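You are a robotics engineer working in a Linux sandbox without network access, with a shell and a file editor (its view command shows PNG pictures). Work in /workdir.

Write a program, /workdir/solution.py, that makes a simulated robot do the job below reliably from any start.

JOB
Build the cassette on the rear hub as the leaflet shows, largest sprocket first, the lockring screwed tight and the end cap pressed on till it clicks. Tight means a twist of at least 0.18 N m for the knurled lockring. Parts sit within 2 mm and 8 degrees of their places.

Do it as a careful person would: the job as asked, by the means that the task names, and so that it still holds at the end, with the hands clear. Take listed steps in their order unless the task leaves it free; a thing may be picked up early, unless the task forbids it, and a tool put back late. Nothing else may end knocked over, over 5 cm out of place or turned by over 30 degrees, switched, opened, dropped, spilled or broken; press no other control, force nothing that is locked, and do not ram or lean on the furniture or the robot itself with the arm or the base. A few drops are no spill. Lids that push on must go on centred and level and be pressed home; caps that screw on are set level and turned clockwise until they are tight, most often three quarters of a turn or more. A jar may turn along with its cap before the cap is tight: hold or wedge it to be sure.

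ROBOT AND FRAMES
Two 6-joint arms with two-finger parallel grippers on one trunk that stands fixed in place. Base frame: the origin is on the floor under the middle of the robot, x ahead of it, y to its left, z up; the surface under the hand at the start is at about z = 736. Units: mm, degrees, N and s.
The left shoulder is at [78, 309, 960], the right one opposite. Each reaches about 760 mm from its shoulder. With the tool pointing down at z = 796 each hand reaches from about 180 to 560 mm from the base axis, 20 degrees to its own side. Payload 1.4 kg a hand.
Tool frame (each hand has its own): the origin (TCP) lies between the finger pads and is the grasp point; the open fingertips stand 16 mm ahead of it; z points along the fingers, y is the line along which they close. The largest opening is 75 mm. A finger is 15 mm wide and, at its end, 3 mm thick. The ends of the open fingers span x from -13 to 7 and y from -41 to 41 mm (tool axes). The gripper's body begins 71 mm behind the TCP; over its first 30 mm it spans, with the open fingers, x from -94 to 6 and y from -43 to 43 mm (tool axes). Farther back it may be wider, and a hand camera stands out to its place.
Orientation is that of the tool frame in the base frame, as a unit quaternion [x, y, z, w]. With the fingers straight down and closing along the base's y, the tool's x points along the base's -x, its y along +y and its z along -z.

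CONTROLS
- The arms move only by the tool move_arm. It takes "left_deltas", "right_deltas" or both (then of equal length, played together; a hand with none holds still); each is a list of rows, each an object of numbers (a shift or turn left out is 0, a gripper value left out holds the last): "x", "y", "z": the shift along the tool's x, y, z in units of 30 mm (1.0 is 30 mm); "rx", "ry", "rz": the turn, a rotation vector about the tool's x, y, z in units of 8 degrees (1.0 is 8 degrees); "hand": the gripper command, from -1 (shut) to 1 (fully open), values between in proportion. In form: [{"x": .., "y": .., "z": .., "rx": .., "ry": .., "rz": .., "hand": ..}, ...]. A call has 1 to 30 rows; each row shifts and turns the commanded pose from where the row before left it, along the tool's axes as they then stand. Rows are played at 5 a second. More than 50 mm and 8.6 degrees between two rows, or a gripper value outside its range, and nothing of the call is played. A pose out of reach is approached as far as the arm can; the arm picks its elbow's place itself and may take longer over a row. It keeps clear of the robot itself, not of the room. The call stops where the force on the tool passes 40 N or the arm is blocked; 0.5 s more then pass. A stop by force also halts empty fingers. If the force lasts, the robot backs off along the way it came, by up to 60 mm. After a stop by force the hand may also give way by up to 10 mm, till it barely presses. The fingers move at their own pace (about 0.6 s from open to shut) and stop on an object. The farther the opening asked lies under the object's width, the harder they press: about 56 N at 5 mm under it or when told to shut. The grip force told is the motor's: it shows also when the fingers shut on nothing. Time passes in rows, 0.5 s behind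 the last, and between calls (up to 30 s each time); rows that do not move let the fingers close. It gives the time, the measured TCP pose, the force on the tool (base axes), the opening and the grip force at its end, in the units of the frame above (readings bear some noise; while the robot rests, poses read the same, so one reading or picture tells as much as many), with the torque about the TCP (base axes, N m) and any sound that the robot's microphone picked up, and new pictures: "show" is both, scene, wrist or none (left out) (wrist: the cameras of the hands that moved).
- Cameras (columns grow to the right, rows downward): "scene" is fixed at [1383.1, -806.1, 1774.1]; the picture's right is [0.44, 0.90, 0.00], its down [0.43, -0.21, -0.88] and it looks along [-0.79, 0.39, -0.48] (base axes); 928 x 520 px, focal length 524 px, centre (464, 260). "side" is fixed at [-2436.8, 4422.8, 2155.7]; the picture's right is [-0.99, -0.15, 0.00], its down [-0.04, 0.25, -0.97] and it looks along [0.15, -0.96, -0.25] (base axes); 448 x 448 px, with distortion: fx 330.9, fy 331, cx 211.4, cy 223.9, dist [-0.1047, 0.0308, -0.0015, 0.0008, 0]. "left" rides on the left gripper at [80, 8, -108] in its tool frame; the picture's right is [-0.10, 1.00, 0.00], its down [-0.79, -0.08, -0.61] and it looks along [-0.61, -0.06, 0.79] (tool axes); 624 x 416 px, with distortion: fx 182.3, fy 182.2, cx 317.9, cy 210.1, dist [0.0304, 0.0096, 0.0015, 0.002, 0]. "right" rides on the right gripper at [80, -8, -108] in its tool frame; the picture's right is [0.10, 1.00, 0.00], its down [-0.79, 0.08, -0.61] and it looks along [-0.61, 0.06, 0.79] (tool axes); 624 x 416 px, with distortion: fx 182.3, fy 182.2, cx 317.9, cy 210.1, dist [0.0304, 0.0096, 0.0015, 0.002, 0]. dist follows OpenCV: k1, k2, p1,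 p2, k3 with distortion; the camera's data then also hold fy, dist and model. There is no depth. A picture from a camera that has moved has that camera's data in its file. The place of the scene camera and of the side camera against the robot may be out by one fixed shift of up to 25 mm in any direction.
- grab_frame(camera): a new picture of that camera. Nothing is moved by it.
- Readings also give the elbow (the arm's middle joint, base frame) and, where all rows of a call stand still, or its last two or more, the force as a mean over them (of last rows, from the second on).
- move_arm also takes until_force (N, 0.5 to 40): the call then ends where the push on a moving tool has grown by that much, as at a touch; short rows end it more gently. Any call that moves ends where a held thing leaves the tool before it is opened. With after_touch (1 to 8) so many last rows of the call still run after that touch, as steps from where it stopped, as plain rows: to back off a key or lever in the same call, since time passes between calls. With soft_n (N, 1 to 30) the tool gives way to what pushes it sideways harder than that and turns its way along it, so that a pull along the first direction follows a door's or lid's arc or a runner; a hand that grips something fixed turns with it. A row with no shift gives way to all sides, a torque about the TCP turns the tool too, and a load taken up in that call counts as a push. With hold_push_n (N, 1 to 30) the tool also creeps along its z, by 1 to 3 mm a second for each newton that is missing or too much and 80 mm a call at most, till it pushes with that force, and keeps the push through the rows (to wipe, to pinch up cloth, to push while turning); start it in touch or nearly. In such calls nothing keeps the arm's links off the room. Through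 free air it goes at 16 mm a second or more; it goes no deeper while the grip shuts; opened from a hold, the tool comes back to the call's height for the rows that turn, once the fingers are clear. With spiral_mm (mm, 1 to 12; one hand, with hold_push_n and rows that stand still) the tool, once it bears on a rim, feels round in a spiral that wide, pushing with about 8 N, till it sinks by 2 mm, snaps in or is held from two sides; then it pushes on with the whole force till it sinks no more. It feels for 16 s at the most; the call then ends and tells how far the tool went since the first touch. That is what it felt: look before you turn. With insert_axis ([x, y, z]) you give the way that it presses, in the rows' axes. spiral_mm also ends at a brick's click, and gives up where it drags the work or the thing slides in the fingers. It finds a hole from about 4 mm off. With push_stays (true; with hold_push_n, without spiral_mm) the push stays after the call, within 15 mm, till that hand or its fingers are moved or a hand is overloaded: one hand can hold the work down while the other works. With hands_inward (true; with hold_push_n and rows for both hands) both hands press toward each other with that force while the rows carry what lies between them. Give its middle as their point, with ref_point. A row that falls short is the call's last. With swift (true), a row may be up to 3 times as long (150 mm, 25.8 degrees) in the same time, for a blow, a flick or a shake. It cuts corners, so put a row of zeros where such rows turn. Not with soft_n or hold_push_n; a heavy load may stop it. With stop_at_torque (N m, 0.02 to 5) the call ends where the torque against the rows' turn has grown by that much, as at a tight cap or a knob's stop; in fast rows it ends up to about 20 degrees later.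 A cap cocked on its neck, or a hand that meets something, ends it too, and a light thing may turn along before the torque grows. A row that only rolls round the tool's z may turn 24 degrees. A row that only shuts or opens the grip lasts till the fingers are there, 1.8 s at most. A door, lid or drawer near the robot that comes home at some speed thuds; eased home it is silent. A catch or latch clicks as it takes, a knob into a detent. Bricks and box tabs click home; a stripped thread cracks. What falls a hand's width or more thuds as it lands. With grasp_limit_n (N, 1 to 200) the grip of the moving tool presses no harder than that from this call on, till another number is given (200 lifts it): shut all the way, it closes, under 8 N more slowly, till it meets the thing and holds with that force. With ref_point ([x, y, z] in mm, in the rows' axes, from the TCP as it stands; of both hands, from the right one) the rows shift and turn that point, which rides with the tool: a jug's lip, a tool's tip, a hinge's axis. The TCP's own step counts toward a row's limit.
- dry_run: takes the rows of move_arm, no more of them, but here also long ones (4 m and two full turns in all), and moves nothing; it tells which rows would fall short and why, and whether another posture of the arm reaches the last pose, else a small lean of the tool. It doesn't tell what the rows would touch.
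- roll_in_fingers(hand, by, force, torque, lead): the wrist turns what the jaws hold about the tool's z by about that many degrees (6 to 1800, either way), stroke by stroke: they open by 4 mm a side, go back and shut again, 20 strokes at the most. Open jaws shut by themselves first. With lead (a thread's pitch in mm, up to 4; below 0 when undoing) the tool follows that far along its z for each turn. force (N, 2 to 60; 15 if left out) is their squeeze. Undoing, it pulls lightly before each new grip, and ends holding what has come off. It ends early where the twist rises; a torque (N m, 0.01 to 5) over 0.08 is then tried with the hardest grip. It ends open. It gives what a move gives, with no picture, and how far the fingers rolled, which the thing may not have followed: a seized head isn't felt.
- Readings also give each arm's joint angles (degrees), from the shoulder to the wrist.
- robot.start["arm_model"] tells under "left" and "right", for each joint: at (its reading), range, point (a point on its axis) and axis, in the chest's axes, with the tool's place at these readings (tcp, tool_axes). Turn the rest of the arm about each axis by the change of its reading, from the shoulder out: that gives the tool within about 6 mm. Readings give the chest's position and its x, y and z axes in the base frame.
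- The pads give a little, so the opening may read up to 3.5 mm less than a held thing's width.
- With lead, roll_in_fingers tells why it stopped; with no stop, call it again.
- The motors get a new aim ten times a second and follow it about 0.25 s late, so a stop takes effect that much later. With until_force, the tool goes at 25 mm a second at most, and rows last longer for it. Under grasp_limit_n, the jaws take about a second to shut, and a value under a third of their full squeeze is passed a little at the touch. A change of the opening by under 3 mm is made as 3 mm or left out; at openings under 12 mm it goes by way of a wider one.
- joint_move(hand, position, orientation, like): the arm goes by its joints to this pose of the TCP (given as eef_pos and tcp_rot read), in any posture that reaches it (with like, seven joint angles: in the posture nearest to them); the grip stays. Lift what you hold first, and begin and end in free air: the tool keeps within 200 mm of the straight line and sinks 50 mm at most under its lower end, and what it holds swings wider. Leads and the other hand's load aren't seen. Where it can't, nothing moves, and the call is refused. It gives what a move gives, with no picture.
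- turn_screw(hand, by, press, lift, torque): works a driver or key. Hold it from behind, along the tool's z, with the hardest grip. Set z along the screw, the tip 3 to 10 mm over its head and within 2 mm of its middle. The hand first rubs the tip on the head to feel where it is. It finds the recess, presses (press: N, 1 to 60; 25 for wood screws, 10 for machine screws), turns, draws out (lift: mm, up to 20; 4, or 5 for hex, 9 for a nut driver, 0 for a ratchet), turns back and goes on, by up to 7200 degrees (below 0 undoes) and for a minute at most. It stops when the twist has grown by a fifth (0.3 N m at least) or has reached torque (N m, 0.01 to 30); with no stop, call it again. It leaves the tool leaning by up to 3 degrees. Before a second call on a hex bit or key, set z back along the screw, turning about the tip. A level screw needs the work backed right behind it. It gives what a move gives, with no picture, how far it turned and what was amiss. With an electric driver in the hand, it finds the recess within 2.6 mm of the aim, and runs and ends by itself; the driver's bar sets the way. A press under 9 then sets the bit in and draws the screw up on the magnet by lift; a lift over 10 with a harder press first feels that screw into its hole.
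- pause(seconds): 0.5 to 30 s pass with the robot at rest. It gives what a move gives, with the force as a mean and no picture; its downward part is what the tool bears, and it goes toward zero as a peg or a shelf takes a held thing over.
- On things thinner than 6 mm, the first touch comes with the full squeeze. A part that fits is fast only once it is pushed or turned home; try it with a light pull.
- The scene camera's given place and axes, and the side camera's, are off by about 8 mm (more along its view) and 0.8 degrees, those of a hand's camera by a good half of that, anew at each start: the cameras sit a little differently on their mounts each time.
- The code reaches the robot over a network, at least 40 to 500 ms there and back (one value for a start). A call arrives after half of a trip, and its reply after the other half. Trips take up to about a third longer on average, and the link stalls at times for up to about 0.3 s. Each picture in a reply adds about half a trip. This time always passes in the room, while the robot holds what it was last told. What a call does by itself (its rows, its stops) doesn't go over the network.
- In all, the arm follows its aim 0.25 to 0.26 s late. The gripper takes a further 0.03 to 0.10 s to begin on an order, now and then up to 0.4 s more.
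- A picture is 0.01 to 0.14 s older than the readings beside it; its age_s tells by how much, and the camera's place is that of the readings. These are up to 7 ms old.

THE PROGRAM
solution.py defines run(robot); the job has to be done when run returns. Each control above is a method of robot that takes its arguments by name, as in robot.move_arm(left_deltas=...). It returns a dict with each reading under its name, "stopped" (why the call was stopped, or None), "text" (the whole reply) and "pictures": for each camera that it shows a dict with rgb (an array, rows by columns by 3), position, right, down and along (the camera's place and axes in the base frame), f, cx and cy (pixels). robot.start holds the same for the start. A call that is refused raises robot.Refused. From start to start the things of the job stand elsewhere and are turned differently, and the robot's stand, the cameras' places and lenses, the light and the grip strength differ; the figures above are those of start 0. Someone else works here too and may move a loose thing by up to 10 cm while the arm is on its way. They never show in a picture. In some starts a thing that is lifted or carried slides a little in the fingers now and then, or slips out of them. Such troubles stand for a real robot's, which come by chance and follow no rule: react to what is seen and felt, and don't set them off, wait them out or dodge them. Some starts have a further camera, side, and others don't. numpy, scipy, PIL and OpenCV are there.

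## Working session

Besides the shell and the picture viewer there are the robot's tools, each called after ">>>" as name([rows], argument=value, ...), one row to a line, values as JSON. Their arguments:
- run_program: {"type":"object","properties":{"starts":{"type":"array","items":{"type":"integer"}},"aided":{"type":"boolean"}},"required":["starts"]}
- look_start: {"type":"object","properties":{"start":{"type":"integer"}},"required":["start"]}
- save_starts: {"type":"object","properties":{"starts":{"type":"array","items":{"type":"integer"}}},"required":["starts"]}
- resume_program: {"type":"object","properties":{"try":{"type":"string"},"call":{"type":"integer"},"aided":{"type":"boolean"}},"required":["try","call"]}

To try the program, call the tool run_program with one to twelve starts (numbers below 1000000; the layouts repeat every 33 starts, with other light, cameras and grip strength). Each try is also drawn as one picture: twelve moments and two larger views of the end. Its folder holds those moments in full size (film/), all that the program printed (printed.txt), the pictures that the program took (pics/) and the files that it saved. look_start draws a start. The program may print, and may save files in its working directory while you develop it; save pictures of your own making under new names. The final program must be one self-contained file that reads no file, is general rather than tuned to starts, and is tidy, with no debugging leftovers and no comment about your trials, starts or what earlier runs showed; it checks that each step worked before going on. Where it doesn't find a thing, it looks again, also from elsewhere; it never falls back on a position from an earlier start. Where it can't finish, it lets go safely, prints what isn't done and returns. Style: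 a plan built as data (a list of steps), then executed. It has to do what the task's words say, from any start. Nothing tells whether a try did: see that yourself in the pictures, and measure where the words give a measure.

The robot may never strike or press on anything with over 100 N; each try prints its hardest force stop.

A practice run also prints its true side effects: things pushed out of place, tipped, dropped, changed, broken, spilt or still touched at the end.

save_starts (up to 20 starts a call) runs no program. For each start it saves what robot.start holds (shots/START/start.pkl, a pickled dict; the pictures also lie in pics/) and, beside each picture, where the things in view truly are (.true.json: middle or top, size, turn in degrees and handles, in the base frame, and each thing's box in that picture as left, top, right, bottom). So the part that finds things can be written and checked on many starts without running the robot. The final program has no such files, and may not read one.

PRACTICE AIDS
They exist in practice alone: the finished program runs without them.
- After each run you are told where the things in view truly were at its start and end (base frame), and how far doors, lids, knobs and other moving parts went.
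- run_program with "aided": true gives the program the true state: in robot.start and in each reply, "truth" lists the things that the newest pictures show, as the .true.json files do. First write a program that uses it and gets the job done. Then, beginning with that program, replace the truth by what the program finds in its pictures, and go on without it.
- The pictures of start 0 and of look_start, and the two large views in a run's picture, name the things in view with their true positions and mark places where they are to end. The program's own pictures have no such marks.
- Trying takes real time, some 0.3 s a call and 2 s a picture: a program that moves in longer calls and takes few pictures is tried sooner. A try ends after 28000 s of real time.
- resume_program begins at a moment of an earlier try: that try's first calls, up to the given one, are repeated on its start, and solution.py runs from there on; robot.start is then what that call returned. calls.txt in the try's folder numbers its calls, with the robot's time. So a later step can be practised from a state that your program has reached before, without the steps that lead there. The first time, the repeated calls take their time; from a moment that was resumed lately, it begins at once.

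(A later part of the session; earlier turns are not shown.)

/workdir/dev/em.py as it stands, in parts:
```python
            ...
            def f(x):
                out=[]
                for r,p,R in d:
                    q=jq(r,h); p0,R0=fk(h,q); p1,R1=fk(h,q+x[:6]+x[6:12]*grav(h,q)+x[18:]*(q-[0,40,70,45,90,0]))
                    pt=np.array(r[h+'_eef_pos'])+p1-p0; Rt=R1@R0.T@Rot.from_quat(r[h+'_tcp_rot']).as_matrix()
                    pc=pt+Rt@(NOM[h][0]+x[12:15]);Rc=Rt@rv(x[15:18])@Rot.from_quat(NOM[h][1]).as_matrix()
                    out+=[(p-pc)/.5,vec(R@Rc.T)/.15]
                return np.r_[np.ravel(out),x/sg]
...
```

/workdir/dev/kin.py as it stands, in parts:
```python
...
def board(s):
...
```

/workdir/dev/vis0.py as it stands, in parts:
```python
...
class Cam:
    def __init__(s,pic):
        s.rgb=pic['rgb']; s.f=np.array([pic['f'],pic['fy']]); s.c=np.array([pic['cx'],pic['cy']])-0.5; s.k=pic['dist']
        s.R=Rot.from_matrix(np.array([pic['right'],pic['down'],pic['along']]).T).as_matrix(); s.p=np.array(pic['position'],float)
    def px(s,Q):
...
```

View /workdir/v/a.png

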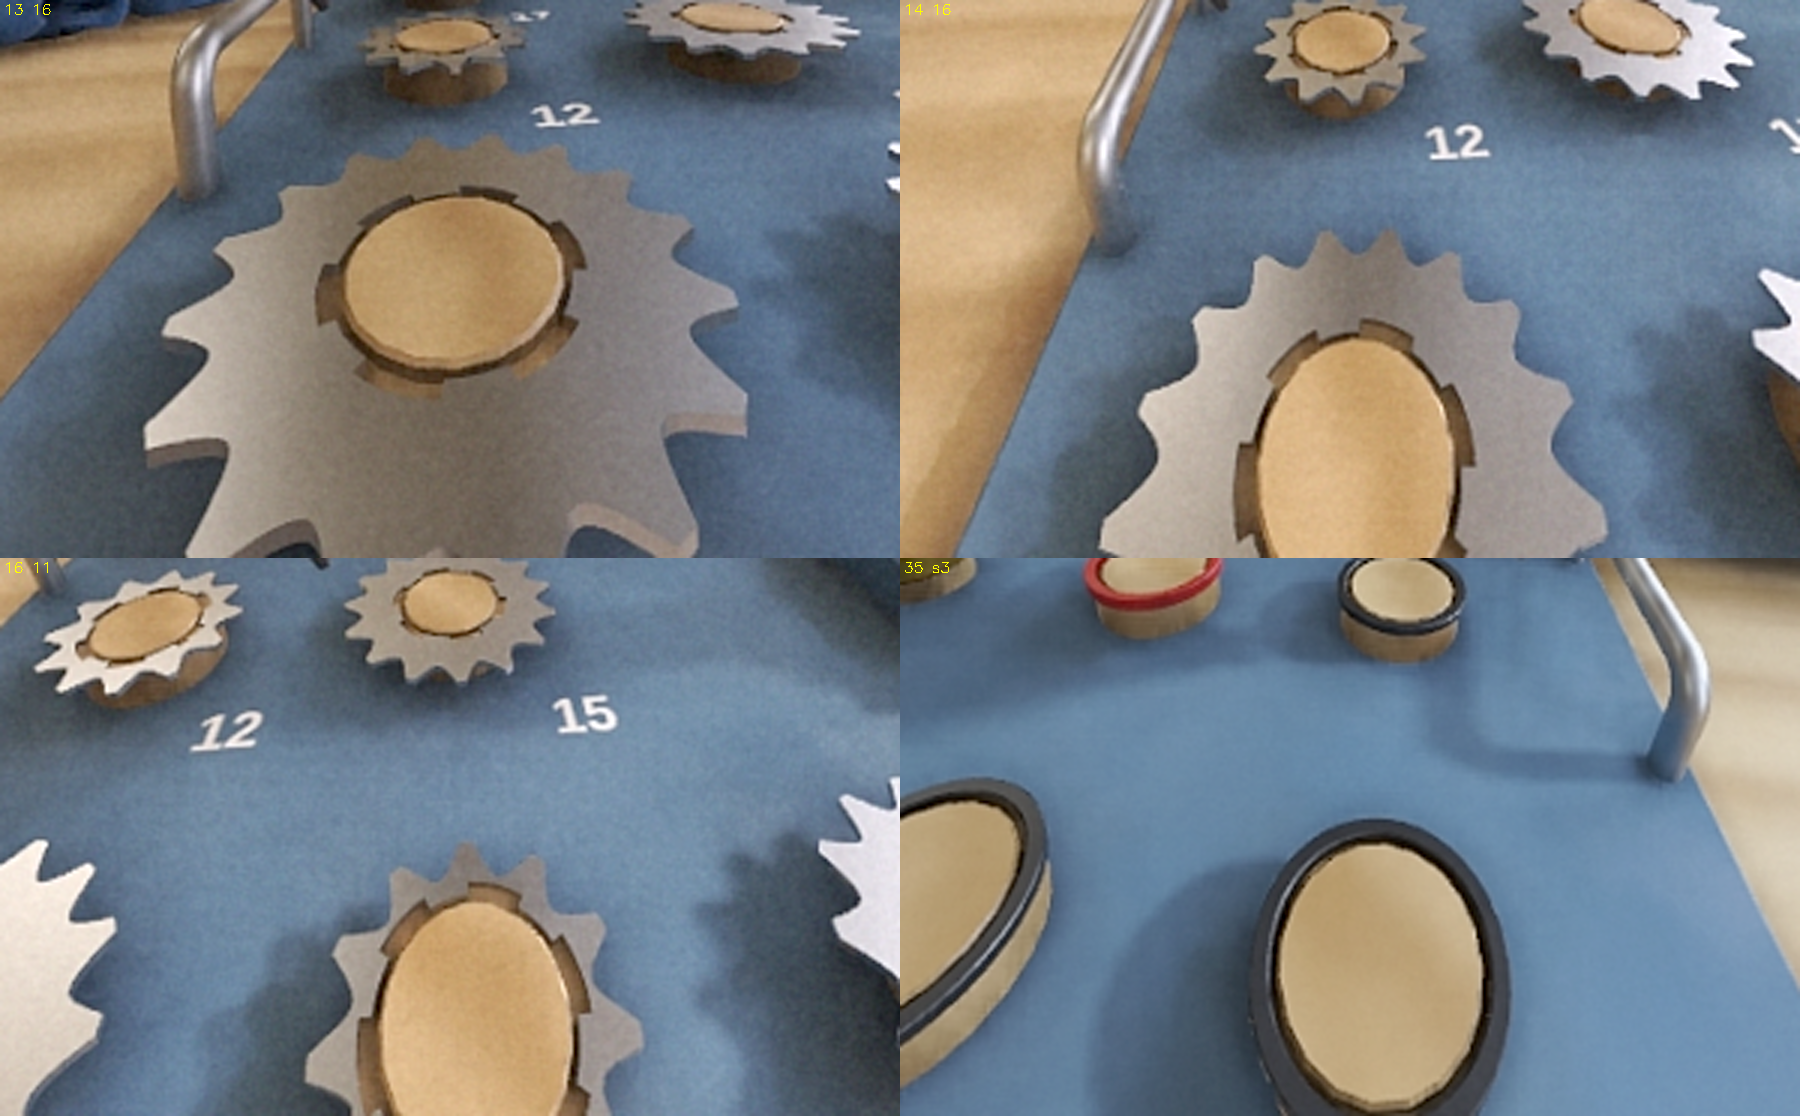

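```bash
mkdir -p /workdir/src; cd /workdir/src
cat > p1.py <<'E'
"""Build the cassette on the rear hub, as the leaflet shows.

Everything is planned in the board frame: its origin lies on the hub's axis on
top of the parts board, x points away from the robot and z up (mm, degrees).
The hand cameras tell where the hands and the parts truly are, by fitting edge
models to their pictures.  While one hand works at the hub, the other watches.
"""
import itertools
from collections import namedtuple

import cv2
import numpy as np
from scipy import ndimage
from scipy.optimize import least_squares
from scipy.spatial.transform import Rotation

Step = namedtuple("Step", "action part")

PLAN = [
    Step("stack", "thick spacer"),
    Step("stack", "sprocket 17"),
    Step("stack", "thin spacer 1"),
    Step("stack", "sprocket 16"),
    Step("stack", "thin spacer 2"),
    Step("stack", "sprocket 15"),
    Step("stack", "thin spacer 3"),
    Step("stack", "sprocket 14"),
    Step("stack", "thin spacer 4"),
    Step("stack", "sprocket 13"),
    Step("stack", "thin spacer 5"),
    Step("stack", "sprocket 12"),
    Step("stack", "thin spacer 6"),
    Step("stack", "sprocket 11"),
    Step("screw_on", "lockring"),
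    Step("press_on", "end cap"),
]


class Failed(Exception):
    """Something did not work; the step may be tried again."""


# ------------------------------------------------------------------ geometry

UP = np.array([0.0, 0.0, 1.0])


def turn(vector):
    return Rotation.from_rotvec(np.radians(np.asarray(vector, float))).as_matrix()


def unit(v):
    return v / (np.linalg.norm(v, axis=-1, keepdims=True) + 1e-12)


def wrap(angle, period=360.0):
    return (angle + period / 2) % period - period / 2


def bearing(v):
    return np.degrees(np.arctan2(v[1], v[0]))


def polar(radius, angle, z=0.0):
    a = np.radians(angle)
    return np.stack(np.broadcast_arrays(radius * np.cos(a), radius * np.sin(a), z), -1)


def pointing(heading, tilt):
    """Tool axes for fingers that lean by tilt from straight down toward heading."""
    return turn([0, 0, heading]) @ turn([0, 180 - tilt, 0])


class Pose:
    def __init__(self, p=(0, 0, 0), R=np.eye(3)):
        self.p, self.R = np.array(p, float), R

    def __matmul__(self, other):
        return Pose(self(other.p), self.R @ other.R)

    def __call__(self, points):
        return np.asarray(points) @ self.R.T + self.p

    def __sub__(self, other):
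        """The shift and rotation vector that lead from the other pose to this one."""
        rotation = Rotation.from_matrix(self.R @ other.R.T).as_rotvec()
        return np.r_[self.p - other.p, np.degrees(rotation)]

    def __add__(self, twist):
        return Pose(self.p + twist[:3], turn(twist[3:]) @ self.R)

    def inverse(self):
        return Pose(-self.R.T @ self.p, self.R.T)

    def raised(self, height):
        return Pose(self.p + height * UP, self.R)

    @property
    def yaw(self):
        return bearing((self.R[0, 0] + self.R[1, 1], self.R[1, 0] - self.R[0, 1]))

    @property
    def lean(self):
        return np.degrees(np.arccos(min(1.0, abs(self.R[2, 2]))))


E
cat > p2.py <<'E'
# ------------------------------------------------------- shapes of the things

class Shape:
    """A thing's edges, and the solid rings with which it hides other edges."""

    def __init__(self):
        self.rows, self.walls, self.solids = np.zeros((0, 16)), [], []

    def edge(self, path, side, face, rounding=0.0, weight=1.0):
        """Add the edge along a fine path, between a side wall and a top or bottom face."""
        steps = np.diff(path, axis=0)
        along, ones = unit(steps), np.ones((len(steps), 1))
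        rank = (len(self.rows) + np.arange(len(steps))) * 0.618034 % 1
        self.rows = np.r_[self.rows, np.c_[
            path[:-1] + steps / 2, along, side * np.cross(along, UP), ones * face * UP,
            ones * rounding, ones * weight, np.linalg.norm(steps, axis=1), rank]]
        return self

    def outline(self, corners, spacing, side=1, face=1, **style):
        for a, b in zip(corners, np.roll(corners, -1, axis=0)):
            count = max(1, round(np.linalg.norm(b - a) / spacing))
            self.edge(np.linspace(a, b, count + 1), side, face, **style)
        return self

    def ring(self, inner, outer, low, high, rounding=0.0, weight=1.0, faces=(1, -1)):
        for (radius, side), face in itertools.product(((outer, 1), (inner, -1)), faces):
            if radius:
                path = polar(radius, np.linspace(0, 360, int(4 * radius)), high if face > 0 else low)
                self.edge(path, side, face, rounding, weight)
        if high - low > 2 * rounding + 4:
            self.walls.append((outer, low + rounding + 1, high - rounding - 1, weight))
        self.solids.append((inner, outer, low, high))
        return self

    def edges(self, eye, focal):
        """Points, directions and weights of the edges that face the eye, a few pixels apart."""
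        sight = eye - self.rows[:, :3]
        across = np.linalg.norm(np.cross(sight, self.rows[:, 3:6]), axis=1)
        pixels = focal * self.rows[:, 14] * across / (sight ** 2).sum(1)
        rows = self.rows[self.rows[:, 15] < pixels * self.rows[:, 13] / 2]
        point, along, side, face, rounding = np.split(rows[:, :13], [3, 6, 9, 12], axis=1)
        a, b = ((unit(eye - point) * n).sum(1, keepdims=True) for n in (side, face))
        crease = (a > 0) & (b > 0)
        normal = unit(np.where(crease, side + face, abs(b) * side + abs(a) * face))
        weight = np.where(crease, np.where(rounding > 0.5, 0, 0.6), 1)
        found = np.c_[point + rounding * (normal - side - face), along, weight]
        found = [found[((np.maximum(a, b) > 0) & (weight > 0))[:, 0]]]
        for radius, low, high, density in self.walls:
            count = round((high - low) * density * focal * np.hypot(*eye[:2])
                          / ((eye - high * UP) ** 2).sum() / 2)
            graze = np.degrees(np.arccos(min(1.0, radius / np.hypot(*eye[:2]))))
            for angle in (bearing(eye) - graze, bearing(eye) + graze):
                found.append(np.c_[polar(radius, angle, np.linspace(low, high, count)),
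                                   np.tile([0, 0, 1, 1], (count, 1))])
        return np.concatenate(found)

    def hides(self, eye, points):
        ray = points - eye
        rise = np.where(abs(ray[:, 2]) < 1e-6, 1e-6, ray[:, 2])
        nearest = -(ray[:, :2] @ eye[:2]) / (ray[:, :2] ** 2).sum(1)
        last = 1 - 1.5 / np.linalg.norm(ray, axis=1)
        hidden = np.zeros(len(points), bool)
        for inner, outer, low, high in self.solids:
            a, b = (low + 0.25 - eye[2]) / rise, (high - 0.25 - eye[2]) / rise
            enter, leave = np.maximum(np.minimum(a, b), 0), np.minimum(np.maximum(a, b), last)
            t = np.array([np.clip(nearest, enter, leave), enter, leave])
            r = np.hypot(eye[0] + ray[:, 0] * t, eye[1] + ray[:, 1] * t)
            hidden |= (enter < leave) & (r[0] < outer - 0.25) & (r.max(0) > inner + 0.25)
        return hidden


class Thing:
    def __init__(self, shape, pose):
        self.shape, self.pose = shape, pose


class Part(Thing):
    """A loose part.  Its origin lies on its axis, in the face on which it rests."""

    def __init__(self, name, shape, post, radius, height, teeth=0):
        super().__init__(shape, Pose(post))
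        self.name, self.post, self.radius, self.height, self.teeth = name, post, radius, height, teeth


BOARD = np.array([[-159.5, -349, 0], [139, -349, 0], [139, 349, 0], [-159.5, 349, 0]])
STAND = np.array([[-41.3, -59, 19.75], [41.3, -59, 19.75], [41.3, 59, 19.75], [-41.3, 59, 19.75]])
POST_TOP, SHOULDER, FREEHUB_TOP, AXLE_TOP = 12.0, 108.0, 143.0, 162.5
RIB_YAW, RIB_PITCH = 30.0, 60.0
SPROCKET_POSTS = {17: (92, 290), 16: (-100, 290), 15: (-4, 200), 14: (-100, 110),
                  13: (92, 110), 12: (-4, 290), 11: (-100, 200)}
THIN_POSTS = [(-105, -115), (-105, -275), (85, -275), (85, -195), (-10, -275), (-105, -195)]
THICK_POST, LOCKRING_POST, CAP_POST = (-10, -195), (-10, -115), (85, -115)


def splined(core, rib, half_width, yaw, z):
    """Corners of the outline of six ribs or notches."""
    angles = [-half_width, 0, half_width, half_width, RIB_PITCH / 2, RIB_PITCH - half_width]
    angles = (yaw + RIB_PITCH * np.arange(6)[:, None] + angles).ravel()
    return polar(np.tile([rib] * 3 + [core] * 3, 6) + 0.1, angles, z)


def sprocket(teeth):
    tip, height, half = 12.7 / (2 * np.sin(np.pi / teeth)) + 1.88, 1.85, np.pi / teeth
    flank = half - 2.9 / (tip - 3.5)
    angles = np.degrees(2 * half * np.arange(teeth)[:, None]
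                        + [-flank, -1.3 / tip, 1.3 / tip, flank, half]).ravel()
    radii = tip - np.tile([3.5, 0, 0, 3.5, 5.6], teeth)
    shape = Shape()
    for face, z in ((1, height), (-1, 0)):
        shape.outline(polar(radii, angles, z), 2.2, 1, face)
        shape.outline(splined(15.5, 17.5, 16.7, 0, z), 2.2, -1, face)
    shape.solids.append((16.0, tip - 3.5, 0, height))
    return Part(f"sprocket {teeth}", shape, (*SPROCKET_POSTS[teeth], POST_TOP), tip, height, teeth)


def spacer(name, post, height):
    return Part(name, Shape().ring(17.6, 20.5, 0, height, 0.9), (*post, POST_TOP), 20.5, height)


def make_parts():
    parts = [sprocket(teeth) for teeth in SPROCKET_POSTS]
    parts += [spacer(f"thin spacer {i + 1}", post, 3.15) for i, post in enumerate(THIN_POSTS)]
    parts += [spacer("thick spacer", THICK_POST, 4.5),
              Part("lockring", Shape().ring(8.3, 19.5, 0, 8, 0.3), (*LOCKRING_POST, 13), 19.5, 8),
              Part("end cap", Shape().ring(0, 10.4, 0, 13, 1.0), (*CAP_POST, 8), 10.4, 13)]
    return {part.name: part for part in parts}


def make_fixtures():
    """The board with the hub on its stand, and the posts of the flat parts."""
    hub = Shape().outline(BOARD, 3, weight=0.25).outline(STAND, 3, weight=0.15)
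    hub.ring(0, 7.5, FREEHUB_TOP, AXLE_TOP, 0.9)
    hub.ring(12.8, 15, SHOULDER, FREEHUB_TOP, faces=()).walls.pop()
    hub.outline(splined(15, 17.05, 15, RIB_YAW, FREEHUB_TOP - 0.5), 2)
    hub.walls.append((16.95, SHOULDER + 1, FREEHUB_TOP - 2, 1))
    hub.ring(0, 19.5, 103, SHOULDER).ring(0, 29, 99.5, 103, 0.6).ring(0, 28, 48.5, 52, 0.6, 0.5)
    hub.solids += [(0, 16.3, SHOULDER, FREEHUB_TOP - 1), (0, 16, 20, 100), (0, 55, 0, 19)]
    things = [Thing(hub, Pose())]
    for places, boss in ((SPROCKET_POSTS.values(), 14.5), (THIN_POSTS + [THICK_POST], 15.9)):
        post = Shape().ring(0, 19, 0, POST_TOP, 0.3, 0.4)
        post.ring(0, boss, POST_TOP, 14.3, 0.3, 0.4, faces=(1,))
        things += [Thing(post, Pose((*place, 0))) for place in places]
    return things


# A finger in the tool frame, y counted outward from its pad: its outline, and its hull.
FINGER_OUTLINE = np.array([
    [7.1, 22.7, -49.1], [7.1, 16.4, -34], [7.1, 7.5, -12.9], [6.9, 5.5, -1.1], [7, 2.6, 14.2],
    [6.4, 0.3, 14.7], [-4, 0.1, 14.5], [-16.5, 0.1, 0.9], [-25.6, 0.7, -9.4], [-41.9, 1.8, -27.3]])
FINGER_HULL = np.array([[7, 0, 15], [7, 3, 15], [-4, 0, 15], [-4, 3, 15], [7, 23, -49],
                        [7, 0, -75], [7, 23, -75], [-85, 0, -75], [-85, 15, -75]])
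GRIPPER_BODY = np.array(list(itertools.product((-94, 6), (-45, 45), (-71, -101))))
FINGERTIP = np.array([7, 0, 15.5])


def both_fingers(points, gap):
    return [(points + [0, gap / 2, 0]) * [1, side, 1] for side in (1, -1)]


def finger_edges(gap):
    found = []
    for outline in both_fingers(FINGER_OUTLINE, gap):
        for a, b in zip(outline, outline[1:]):
            count = max(2, round(np.linalg.norm(b - a) / 2.2))
            found += [np.r_[a + (b - a) * (i + 0.5) / count, unit(b - a), 1] for i in range(count)]
    return np.array(found)


E
cat > p3.py <<'E'
# -------------------------------------------------------------------- vision

DIRECTIONS = 8
Fit = namedtuple("Fit", "pose support")


def sample(image, pixels, method=cv2.INTER_CUBIC):
    return cv2.remap(image, pixels.astype(np.float32), None, method, borderMode=cv2.BORDER_REPLICATE)


class View:
    """A picture and the pose of the camera that took it."""

    def __init__(self, picture, camera):
        self.rgb, self.camera, self.lens = picture["rgb"], camera, picture["dist"]
        self.focal = np.array([picture["f"], picture["fy"]])
        self.centre = np.array([picture["cx"] - 0.45, picture["cy"] - 0.9])
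        self.size = np.array(self.rgb.shape[1::-1])
        self.covered = np.pad(np.zeros(self.size[::-1] - 10, np.uint8), 5, constant_values=1)
        opponent = np.float32([[0.33, 0.33, 0.33], [0.8, 0, -0.8], [-0.45, 0.9, -0.45]])
        smooth = cv2.GaussianBlur(self.rgb.astype(np.float32), (0, 0), 0.6)
        self.image = cv2.transform(22 * np.sqrt(smooth + 20), opponent)
        self.maps = self.edge_maps()

    def edge_maps(self):
        """How much of an edge lies near each pixel, by direction: a wide and a narrow map."""
        gx, gy = (cv2.Sobel(self.image, -1, *order, scale=1 / 8) for order in ((1, 0), (0, 1)))
        xx, xy, yy = (cv2.transform(m, np.ones((1, 3))) for m in (gx * gx, gx * gy, gy * gy))
        total = xx + yy + 1e-6
        size = np.sqrt(total)
        self.grain = float(np.percentile(size[::4, ::4], 30))
        strength = np.clip((size - 1.5 * self.grain) / 7, 0, 1) * total / cv2.dilate(total, None)
        wide, narrow = [], []
        for angle in np.arange(DIRECTIONS) * np.pi / DIRECTIONS:
            c, s = float(np.cos(angle)), float(np.sin(angle))
            share = (c * c * xx + 2 * c * s * xy + s * s * yy) / total
            edge = strength * np.square(np.square(share))
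            wide.append(cv2.GaussianBlur(cv2.dilate(edge, None), (0, 0), 1.6))
            narrow.append(cv2.GaussianBlur(edge, (0, 0), 0.6))
        return np.array(wide), np.array(narrow)

    def project(self, points):
        q = (points - self.camera.p) @ self.camera.R
        x, y = (np.clip(q[..., i] / np.maximum(q[..., 2], 1e-3), -3, 3) for i in (0, 1))
        k1, k2, p1, p2, k3 = self.lens
        r = np.minimum(x * x + y * y, 5)
        gain = 1 + r * (k1 + r * (k2 + r * k3))
        return np.stack([x * gain + 2 * p1 * x * y + p2 * (r + 2 * x * x),
                         y * gain + 2 * p2 * x * y + p1 * (r + 2 * y * y)], -1) * self.focal + self.centre

    def index(self, pixels):
        column, row = (np.clip(pixels[..., i] + 0.5, 0, self.size[i] - 1).astype(int) for i in (0, 1))
        return row, column

    def cover(self, hand, gap):
        """Leave out the part of the picture that a gripper fills."""
        for hull in both_fingers(FINGER_HULL, gap) + [GRIPPER_BODY]:
            corners = cv2.convexHull(np.round(self.project(hand(hull))).astype(np.int32))
            cv2.fillConvexPoly(self.covered, corners, 1)
            cv2.polylines(self.covered, [corners], True, 1, 3)

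    def shows(self, points):
        return self.covered[self.index(self.project(points))] == 0

    def visible_edges(self, things, scene):
        """The edges of these things, in the board frame, that nothing in the scene hides."""
        found = []
        for thing in things:
            edges = thing.shape.edges(thing.pose.inverse()(self.camera.p), self.focal[0])
            found.append(moved(edges, thing.pose))
        found = np.concatenate(found)
        found = found[self.shows(found[:, :3])]
        for thing in scene:
            local = thing.pose.inverse()
            found = found[~thing.shape.hides(local(self.camera.p), local(found[:, :3]))]
        return found

    def edges_across(self, pixels, normals, reach=4):
        """Offsets and weights of the three strongest edges along each normal."""
        steps = np.arange(-reach - 1, reach + 1.1, 0.5)
        line = pixels[:, None] + normals[:, None] * steps[:, None]
        along = (normals[:, ::-1] * [1, -1])[:, None]
        profile = sum(sample(self.image, line + k * along) for k in (-0.8, 0, 0.8)) / 3
        slope = np.linalg.norm(profile[:, 2:] - profile[:, :-2], axis=2)
        before, peak, after = slope[:, :-2], slope[:, 1:-1], slope[:, 2:]
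        offsets = steps[2:-2] + 0.25 * (before - after) / np.minimum(before - 2 * peak + after, -1e-3)
        peak = np.where((peak > before) & (peak >= after), peak, 0)
        best = np.argsort(-peak, axis=1)[:, :3]
        peak, offsets = np.take_along_axis(peak, best, 1), np.take_along_axis(offsets, best, 1)
        return offsets, np.clip((peak - 2 * self.grain) / 6, 0, 1) * peak / (peak[:, :1] + 1e-6)


def moved(edges, pose):
    return np.c_[pose(edges[:, :3]), edges[:, 3:6] @ pose.R.T, edges[:, 6]]


def spread(shift, angle):
    """Columns of twists, each one standard deviation of what a pose may be off by."""
    return np.diag(np.r_[np.broadcast_to(shift, 3), np.broadcast_to(angle, 3)].astype(float))


class Overlay:
    """Model edges laid over a view, and how they move as the model's pose does."""

    def __init__(self, view, edges, pose, doubt):
        points, along = pose(edges[:, :3]), edges[:, 3:6] @ pose.R.T
        self.view, self.weights, self.pixels = view, edges[:, 6], view.project(points)
        self.normals = unit(view.project(points + 0.1 * along) - self.pixels)[:, ::-1] * [1, -1]
        shifts = doubt.T[:, None, :3] + np.cross(np.radians(doubt.T[:, None, 3:]), points - pose.p)
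        self.flow = (view.project(points + 0.01 * shifts) - self.pixels) / 0.01
        self.bins = np.round(bearing(self.normals.T) * DIRECTIONS / 180).astype(int) % DIRECTIONS

    def scores(self, guesses, level):
        some = slice(None, None, 1 + len(self.pixels) // 400)
        pixels = self.pixels[some] + np.tensordot(guesses, self.flow[:, some], 1)
        found = self.view.maps[level][(self.bins[some], *self.view.index(pixels))]
        return found @ self.weights[some] / self.weights[some].sum()


def search(sights, pose, doubt):
    """The best pose within the doubt, to about a pixel.  Sights pair views with model edges."""
    random = np.random.default_rng(0)
    overlays = [Overlay(view, edges, pose, doubt) for view, edges in sights]
    best = np.zeros((1, doubt.shape[1]))
    for level, scatter, count in ((0, 1.2, 1500), (0, 0.5, 700), (0, 0.25, 500), (1, 0.15, 500), (1, 0.07, 300)):
        guesses = best[random.integers(len(best), size=count)]
        guesses = np.r_[best, guesses + scatter * random.normal(size=guesses.shape)]
        score = np.mean([overlay.scores(guesses, level) for overlay in overlays], axis=0)
        best = guesses[np.argsort(0.003 * (guesses ** 2).sum(1) - score)[:25]]
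    return pose + doubt @ best[0]


def refine(sights, pose, doubt):
    """Draw the model's edges onto the nearest ones in the views, to a fraction of a pixel."""
    overlays = [Overlay(view, edges, pose, doubt) for view, edges in sights]
    found = [overlay.view.edges_across(overlay.pixels, overlay.normals) for overlay in overlays]
    offsets, strengths = (np.concatenate(column) for column in zip(*found))
    slopes = np.concatenate([(overlay.flow * overlay.normals).sum(2).T for overlay in overlays])
    weights = np.concatenate([overlay.weights for overlay in overlays])
    change = np.zeros(doubt.shape[1])
    for width in (1.3, 1.1, 0.9, 0.8, 0.7, 0.6, 0.6, 0.6, 0.6):
        match = strengths * np.exp(-0.5 * ((offsets - (slopes @ change)[:, None]) / width) ** 2)
        match *= weights[:, None] / (match.sum(1, keepdims=True) + 0.2)
        change = np.linalg.solve(slopes.T * match.sum(1) @ slopes + 0.5 * np.eye(len(change)),
                                 slopes.T @ (match * offsets).sum(1))
    return Fit(pose + doubt @ change, match.sum() / weights.sum())


def fit(sights_at, pose, doubt):
    """Search and refine a pose; sights_at gives the sights to be expected of a pose."""
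    result = Fit(pose, 0.0)
    for stage in range(3):
        sights = [(view, edges) for view, edges in sights_at(result.pose) if len(edges) >= 8]
        if not sights:
            return Fit(pose, 0.0)
        result = refine(sights, result.pose, doubt) if stage else Fit(search(sights, pose, doubt), 0.0)
    return result


def fit_part(views, part, pose, doubt, scene):
    def sights_at(pose):
        ghost = Thing(part.shape, pose)
        hiding = [thing for thing in scene if thing is not part] + [ghost]
        return [(view, moved(view.visible_edges([ghost], hiding), pose.inverse())) for view in views]
    return fit(sights_at, pose, doubt)


def fit_camera(view, scene, pivot, doubt):
    """Correct a view's camera by the scene it shows; the doubt is that of a pose at the pivot."""
    origin = Pose(pivot)
    sights = [(view, moved(view.visible_edges(scene, scene), origin.inverse()))]
    found = fit(lambda pose: sights, origin, doubt)
    return Fit(origin @ found.pose.inverse() @ view.camera, found.support)


def fit_mount(shots, nominal):
    """Where a camera truly sits on its gripper, from pictures of the fingers with their gaps."""
    origin = Pose(nominal.p)
    sights = [(View(picture, nominal), moved(finger_edges(gap), origin.inverse())) for picture, gap in shots]
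    found = fit(lambda pose: sights, search(sights, origin, spread(5, 0)), spread(1.5, 0.15))
    return Fit(origin @ found.pose.inverse() @ nominal, found.support)


def find_board(view, posts, height):
    """Rough camera poses in the board frame, from a view whose camera is given in the base frame.

    The wooden posts show as warm spots on the blue board, and their pattern is matched.
    """
    cell, corner = 3.0, np.array([120, -600, height])
    grid = corner + cell * np.stack(np.meshgrid(np.arange(230), np.arange(400), 0, indexing="ij"), -1)[:, :, 0]
    pixels = view.project(grid)
    colour = np.log(cv2.GaussianBlur(view.rgb.astype(np.float32), (0, 0), 0.7) + 12)
    warmth = sample(np.clip(colour[..., 0] - colour[..., 2], -0.6, 0.3), pixels)
    contrast = ndimage.gaussian_filter(warmth, 10 / cell) - ndimage.gaussian_filter(warmth, 30 / cell)
    spots = (contrast == ndimage.maximum_filter(contrast, 15)) & (contrast > 0.07) & view.shows(grid)
    if spots.sum() < 6:
        return []
    distance, nearest = ndimage.distance_transform_edt(~spots, cell, return_indices=True)
    closeness = np.pad(np.exp(-(distance / 16) ** 2), 130)
    matches = []
    for yaw, scale in itertools.product(range(-30, 31, 3), (0.92, 0.96, 1, 1.04, 1.08)):
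        cells = np.round(scale * posts @ turn([0, 0, yaw]).T / cell).astype(int)[:, :2]
        score = sum(closeness[i:i + spots.shape[0], j:j + spots.shape[1]] for i, j in cells + 130)
        at = np.unravel_index(score.argmax(), score.shape)
        matches.append((score[at], yaw, at, cells))
    given, cameras = view.camera, []
    for _, yaw, at, cells in sorted(matches, key=lambda match: -match[0])[:4]:
        rows, columns = np.clip(cells + at, 0, np.array(spots.shape) - 1).T
        near = distance[rows, columns] < 20
        seen = pixels[tuple(nearest[:, rows, columns])][near]
        start = Pose(grid[at] - posts[0, 2] * UP, turn([0, 0, yaw])).inverse() @ given

        def misfit(twist):
            view.camera = start + twist
            return np.r_[(view.project(posts[near]) - seen).ravel(), twist[:3] / 40, twist[3:] / 5]
        cameras.append(start + least_squares(misfit, np.zeros(6), loss="soft_l1").x)
    view.camera = given
    return cameras


E
cat > /workdir/dev/dv.py <<'E'
import sys,pickle,time,json,glob,os
for f in sorted(glob.glob('/workdir/src/p[0-9].py')): exec(compile(open(f).read(),f,'exec'))
np.set_printoptions(precision=2,suppress=True,linewidth=200)
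def draw(view,sets,sc=3,crop=(0,0,624,416),g=.7,text='',mask=False):
    rgb=view.rgb.copy()
    if mask: rgb[view.covered>0,1]//=2
    rgb=np.pad(rgb[::-1,::-1,::-1],((200,200),(200,200),(0,0)))
    im=rgb[crop[1]+200:crop[3]+200,crop[0]+200:crop[2]+200]
    im=cv2.resize(im,None,fx=sc,fy=sc,interpolation=cv2.INTER_CUBIC); im=(255*(im/255.)**g).astype(np.uint8)
    for P,col in sets:
        for u in ((np.array([623,415])-view.project(P[:,:3])-crop[:2]+.5)*sc-.5):
            if np.abs(u).max()<5000: cv2.circle(im,(int(u[0]*8),int(u[1]*8)),6,col,-1,cv2.LINE_AA,3)
    cv2.putText(im,text,(3,14),0,.5,(0,255,255))
    return im
def around(view,p,w,h):
    u=np.clip(np.array([623,415])-view.project(np.array(p,float)),0,[623,415]).astype(int); return (u[0]-w//2,u[1]-h//2,u[0]+w//2,u[1]+h//2)
def mont(ims,cols,out='/workdir/v/a.png'):
    ims=list(ims)
    while len(ims)%cols: ims.append(ims[0]*0)
    cv2.imwrite(out,np.vstack([np.hstack(ims[i:i+cols]) for i in range(0,len(ims),cols)]))
def trueboard(s):
    import kin
    o,R,y=kin.board(s); return Pose(o,R)
def picpose(p): return Pose(p['position'],Rotation.from_matrix(np.array([p['right'],p['down'],p['along']]).T).as_matrix())
def readpose(r,h): return Pose(r[h+'_eef_pos'],Rotation.from_quat(r[h+'_tcp_rot']).as_matrix())
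E
cat > /workdir/dev/t4.py <<'E'
from dv import *
parts=make_parts();fx=make_fixtures()
for p in parts.values():
    if p.teeth: p.pose=Pose(p.post,turn([0,0,-90+23*p.teeth]))
scene=fx+list(parts.values())
V=pickle.load(open('views.pkl','rb'));rng=np.random.default_rng(1);ims=[]
posts=np.array([[*p.post[:2],14] for p in parts.values()])
for s in (31,27):
    L=pickle.load(open(f'../runs/005_start{s}/log.pkl','rb'))
    for s_,i,p,R in V:
        if s_!=s: continue
        e=L[i];t=time.time();true=Pose(p,R);mount=readpose(e['read'],e['cam']).inverse()@picpose(e['pic']);hand=true@mount.inverse()
        D=spread(2.5,.8);h1=hand+D@rng.normal(size=6)
        v=View(e['pic'],h1@mount);v.cover(h1,75);t1=time.time();f=fit_camera(v,scene,h1.p,D);t2=time.time()
        if e['tag']=='over':
            v.camera=picpose(e['pic']);print('  coarse',[np.abs(c-true).max().round(1) for c in find_board(v,posts,765)],time.time()-t2)
        v.camera=f.pose;d=f.pose@mount.inverse()-hand
        print(s,i,e['tag'],'%.2f'%f.support,np.abs(d[:3]).max().round(1),np.abs(d[3:]).max().round(1),end=' | ')
        if i in(2,13,34): ims.append(draw(v,[(v.visible_edges(scene,scene),(0,0,255))],2,(100,150,560,416),mask=True))
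print(t1-t,t2-t1);mont(ims,2)
E
cd /workdir/dev; OMP_NUM_THREADS=1 python t4.py
```

```text
  coarse [np.float64(19.8), np.float64(19.9), np.float64(19.3), np.float64(20.3)] 0.11163926124572754
31 0 over 0.69 0.4 0.0 | 31 1 side 0.64 0.5 0.3 | 31 2 obl 0.67 0.1 0.0 | 31 3 far 0.69 0.2 0.1 | 31 4 side 0.65 0.1 0.1 | 31 5 obl 0.68 0.1 0.0 | 31 6 far 0.68 0.2 0.0 | 31 7 side 0.66 0.1 0.1 | 31 8 obl 0.69 0.3 0.1 | 31 9 far 0.70 0.2 0.1 | 31 10 side 0.68 0.1 0.1 | 31 11 obl 0.69 0.3 0.1 | 31 12 far 0.71 0.1 0.0 | 31 17 12 0.72 0.2 0.0 | 31 18 12 0.73 0.1 0.1 | 31 19 15 0.72 0.1 0.1 | 31 20 15 0.71 0.1 0.2 | 31 21 17 0.77 0.3 0.0 | 31 22 14 0.72 0.2 0.2 |   coarse [np.float64(18.7), np.float64(19.1), np.float64(18.9), np.float64(18.6)] 0.09451580047607422
31 29 over 0.74 0.2 0.1 | 31 30 side 0.68 0.2 0.0 | 31 31 side 0.69 0.2 0.1 | 31 32 side 0.70 0.6 0.1 | 31 33 side 0.68 0.1 0.1 | 31 38 thick 0.73 0.1 0.0 | 31 39 thick 0.71 0.2 0.1 | 31 40 s4 0.75 0.2 0.0 | 31 41 s4 0.71 0.2 0.1 | 31 42 lock 0.69 0.2 0.1 | 31 43 cap 0.71 0.4 0.3 |   coarse [np.float64(11.2), np.float64(17.6), np.float64(491.8), np.float64(11.6)] 0.10366129875183105
27 0 over 0.63 0.5 0.1 | 27 1 side 0.57 0.3 0.2 | 27 2 obl 0.60 0.1 0.1 | 27 3 far 0.66 0.1 0.1 | 27 4 side 0.55 0.5 0.2 | 27 5 obl 0.63 0.3 0.1 | 27 6 far 0.65 0.2 0.0 | 27 7 side 0.58 0.1 0.1 | 27 8 obl 0.63 0.2 0.1 | 27 9 far 0.65 0.2 0.0 | 27 10 side 0.61 0.1 0.1 | 27 11 obl 0.63 1.6 0.4 | 27 12 far 0.65 0.2 0.1 | 27 17 12 0.69 0.2 0.0 | 27 18 12 0.73 0.1 0.1 | 27 19 15 0.64 0.2 0.1 | 27 20 15 0.73 0.1 0.2 | 27 21 17 0.75 0.2 0.0 | 27 22 17 0.74 0.1 0.4 | 27 23 14 0.71 0.1 0.1 | 27 24 13 0.73 0.2 0.1 |   coarse [np.float64(401.4), np.float64(30.5), np.float64(30.8), np.float64(393.1)] 0.09557366371154785
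27 31 over 0.72 0.2 0.1 | 27 32 side 0.65 0.2 0.1 | 27 33 obl 0.69 0.3 0.1 | 27 34 far 0.71 0.1 0.1 | 27 35 side 0.66 0.3 0.1 | 27 36 obl 0.72 0.3 0.1 | 27 37 far 0.70 0.1 0.1 | 27 38 side 0.66 0.4 0.1 | 27 39 obl 0.71 0.2 0.1 | 27 40 far 0.72 0.1 0.1 | 27 41 side 0.67 0.2 0.0 | 27 42 obl 0.68 0.4 0.1 | 27 43 far 0.72 0.1 0.1 | 27 48 thick 0.68 0.2 0.1 | 27 49 thick 0.70 0.2 0.1 | 27 50 s4 0.70 0.1 0.1 | 27 51 s4 0.70 0.1 0.2 | 27 52 lock 0.67 0.1 0.1 | 27 53 cap 0.68 0.1 0.2 | 0.017886877059936523 0.020483732223510742
```

View /workdir/v/a.png

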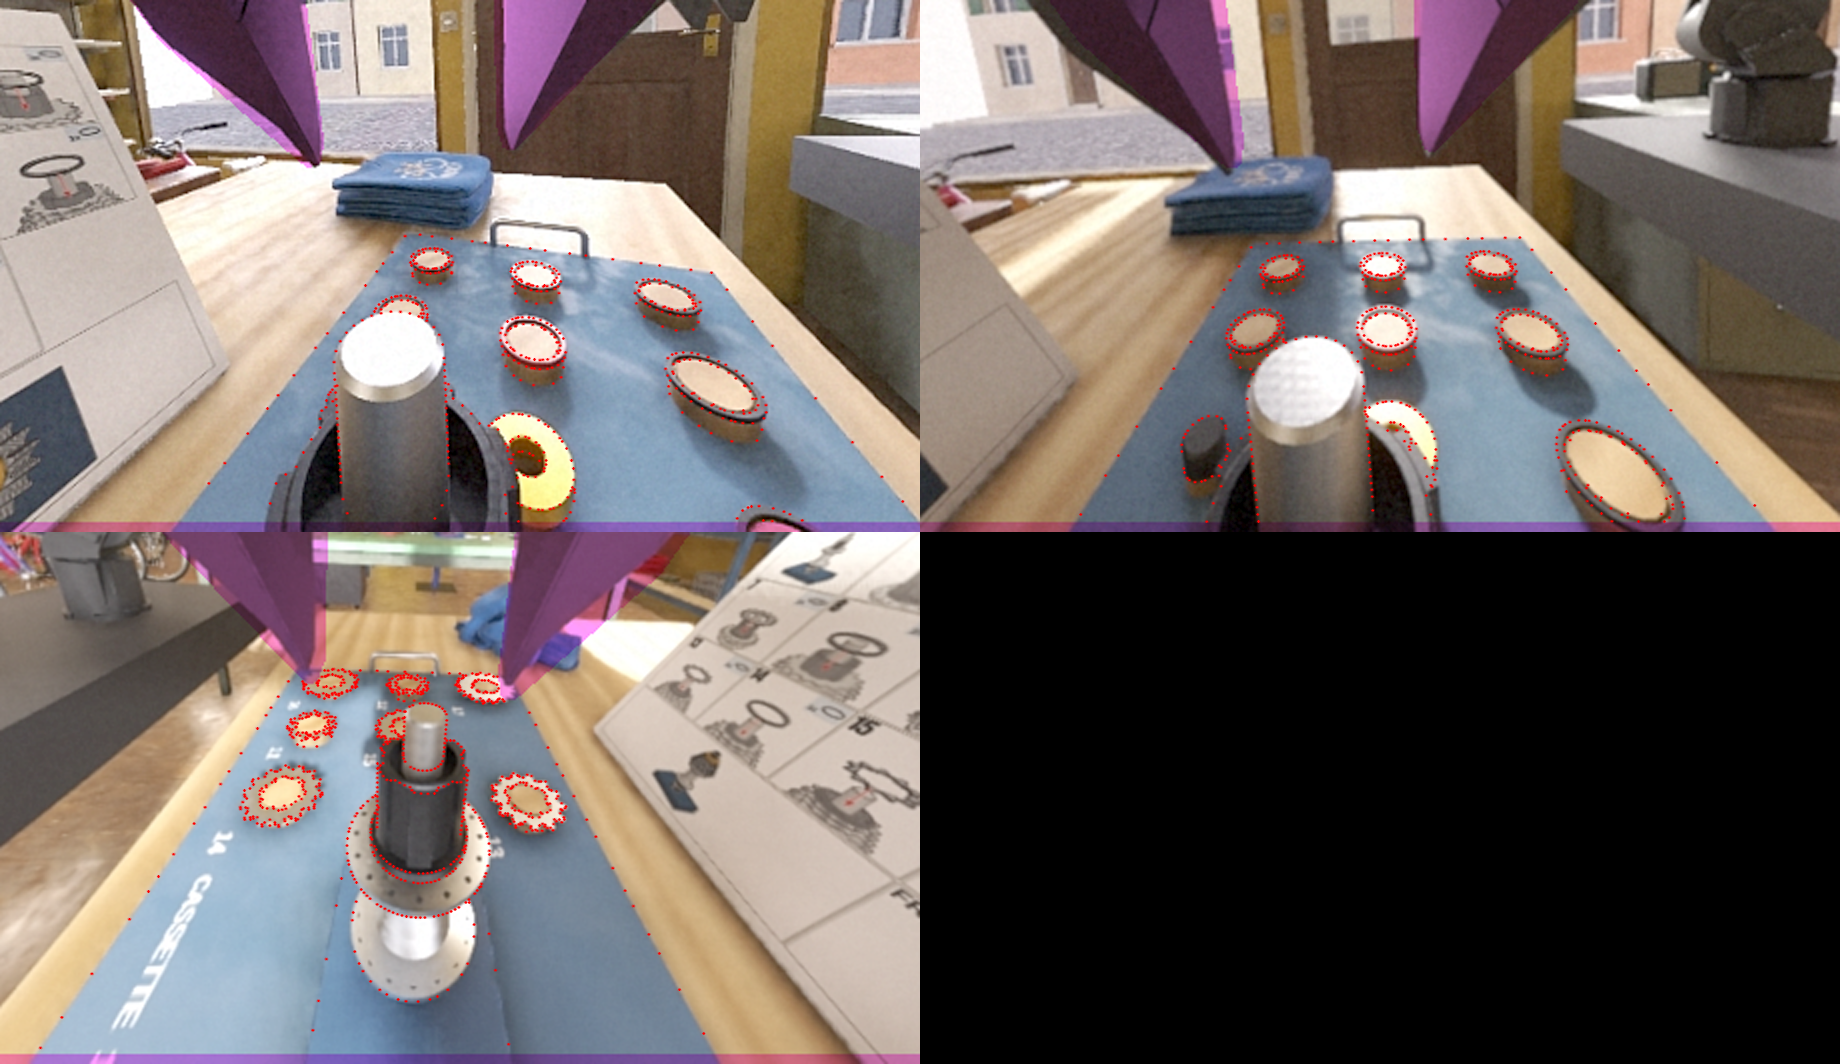

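```bash
cd /workdir/src; sed -i 's/hub.ring(0, 7.5, FREEHUB_TOP, AXLE_TOP, 0.9)/hub.ring(0, 7.5, FREEHUB_TOP, AXLE_TOP, 0.9, faces=(1,))/' p2.py
cat > /workdir/dev/t5.py <<'E'
from dv import *
parts=make_parts();fx=make_fixtures()
for p in parts.values():
    if p.teeth: p.pose=Pose(p.post,turn([0,0,-90+23*p.teeth]))
scene=fx+list(parts.values())
posts=np.array([[*p.post[:2],12] for p in parts.values() if p.radius>15])
for s in range(33):
    d=pickle.load(open(f'../shots/{s}/start.pkl','rb'));B=trueboard(s)
    for h in ('left','right'):
        pic=d['pictures'][h];nom=readpose(d,h).inverse()@picpose(pic);m=fit_mount([(pic,75)],nom)
        v=View(pic,readpose(d,h)@m.pose);v.cover(readpose(d,h),75);given=v.camera;res=[]
        for c in find_board(v,posts,765):
            v.camera=c
            for D in (spread(6,1.5),spread(2,.5)):
                f=fit_camera(v,scene,c.p*[0,.7,0],D);v.camera=f.pose
            res.append((f.support,np.abs(f.pose-c).max(),np.abs(B@f.pose-given).max()))
        print(s,h[0],'m%.2f'%m.support,np.array(max(res)).round(2) if res else None,end=' | ' if h=='left' else '\n')
E
cd /workdir/dev; OMP_NUM_THREADS=1 python t5.py
```

```text
0 l m0.82 [ 0.7  11.63  9.86] | 0 r m0.79 [0.65 1.89 3.82]
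1 l m0.82 [0.68 4.71 5.76] | 1 r m0.79 [0.65 8.25 2.5 ]
2 l m0.80 [0.72 9.48 1.65] | 2 r m0.83 [0.73 8.07 3.56]
3 l m0.78 [0.72 6.47 4.53] | 3 r m0.80 [ 0.7  30.62  6.73]
4 l m0.81 [ 0.68 13.95  4.17] | 4 r m0.79 [0.72 2.97 4.56]
5 l m0.79 [ 0.72 33.14  6.03] | 5 r m0.82 [ 0.7  11.67  1.79]
6 l m0.81 [ 0.73 12.78  2.71] | 6 r m0.82 [0.73 7.08 4.14]
7 l m0.79 [0.68 6.74 5.82] | 7 r m0.78 [ 0.71 18.71  3.61]
8 l m0.81 [ 0.72 17.87  5.93] | 8 r m0.82 [0.72 6.26 7.25]
9 l m0.79 [0.72 7.32 3.72] | 9 r m0.78 [0.7  5.57 5.61]
10 l m0.80 [0.7  9.07 5.97] | 10 r m0.78 [0.69 4.32 4.35]
11 l m0.79 [0.7  9.09 6.11] | 11 r m0.80 [ 0.72 10.54  5.19]
12 l m0.80 [0.75 6.65 6.06] | 12 r m0.82 [ 0.65 12.34 11.63]
13 l m0.82 [0.71 6.77 6.4 ] | 13 r m0.78 [0.68 3.8  4.73]
14 l m0.78 [0.7  9.55 3.76] | 14 r m0.81 [ 0.71 21.69 11.61]
15 l m0.80 [0.73 8.76 8.95] | 15 r m0.83 [ 0.7  41.42  3.76]
16 l m0.80 [0.73 7.91 4.63] | 16 r m0.81 [0.74 8.08 4.84]
17 l m0.81 [ 0.71 11.83  7.81] | 17 r m0.82 [0.73 4.51 4.33]
18 l m0.82 [0.65 7.83 4.86] | 18 r m0.82 [0.73 5.7  2.94]
19 l m0.80 [0.71 7.16 3.92] | 19 r m0.77 [0.7  2.29 5.26]
20 l m0.80 [0.7  6.3  7.21] | 20 r m0.80 [0.68 5.84 1.99]
21 l m0.80 [ 0.73 15.76 10.7 ] | 21 r m0.80 [0.72 5.14 2.41]
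22 l m0.80 [0.71 5.72 1.95] | 22 r m0.82 [ 0.67 22.16  3.79]
23 l m0.81 [ 0.73 15.46  9.02] | 23 r m0.80 [0.65 6.5  5.55]
24 l m0.80 [0.63 9.73 5.77] | 24 r m0.82 [ 0.72 13.91  3.66]
25 l m0.82 [0.72 9.16 4.59] | 25 r m0.82 [0.72 5.12 3.41]
26 l m0.81 [0.74 6.07 4.08] | 26 r m0.79 [ 0.71 17.46  1.74]
27 l m0.76 [ 0.71 20.47  2.72] | 27 r m0.82 [0.71 9.14 5.05]
28 l m0.80 [ 0.69 16.58  3.83] | 28 r m0.76 [0.64 8.36 1.77]
29 l m0.81 [0.68 7.39 7.68] | 29 r m0.78 [0.65 3.69 5.64]
30 l m0.82 [0.74 9.78 5.82] | 30 r m0.81 [0.63 9.89 7.16]
31 l m0.80 [ 0.73 10.21  1.74] | 31 r m0.82 [0.74 9.82 4.06]
32 l m0.82 [0.68 8.91 3.74] | 32 r m0.82 [ 0.74 18.52 13.55]
```

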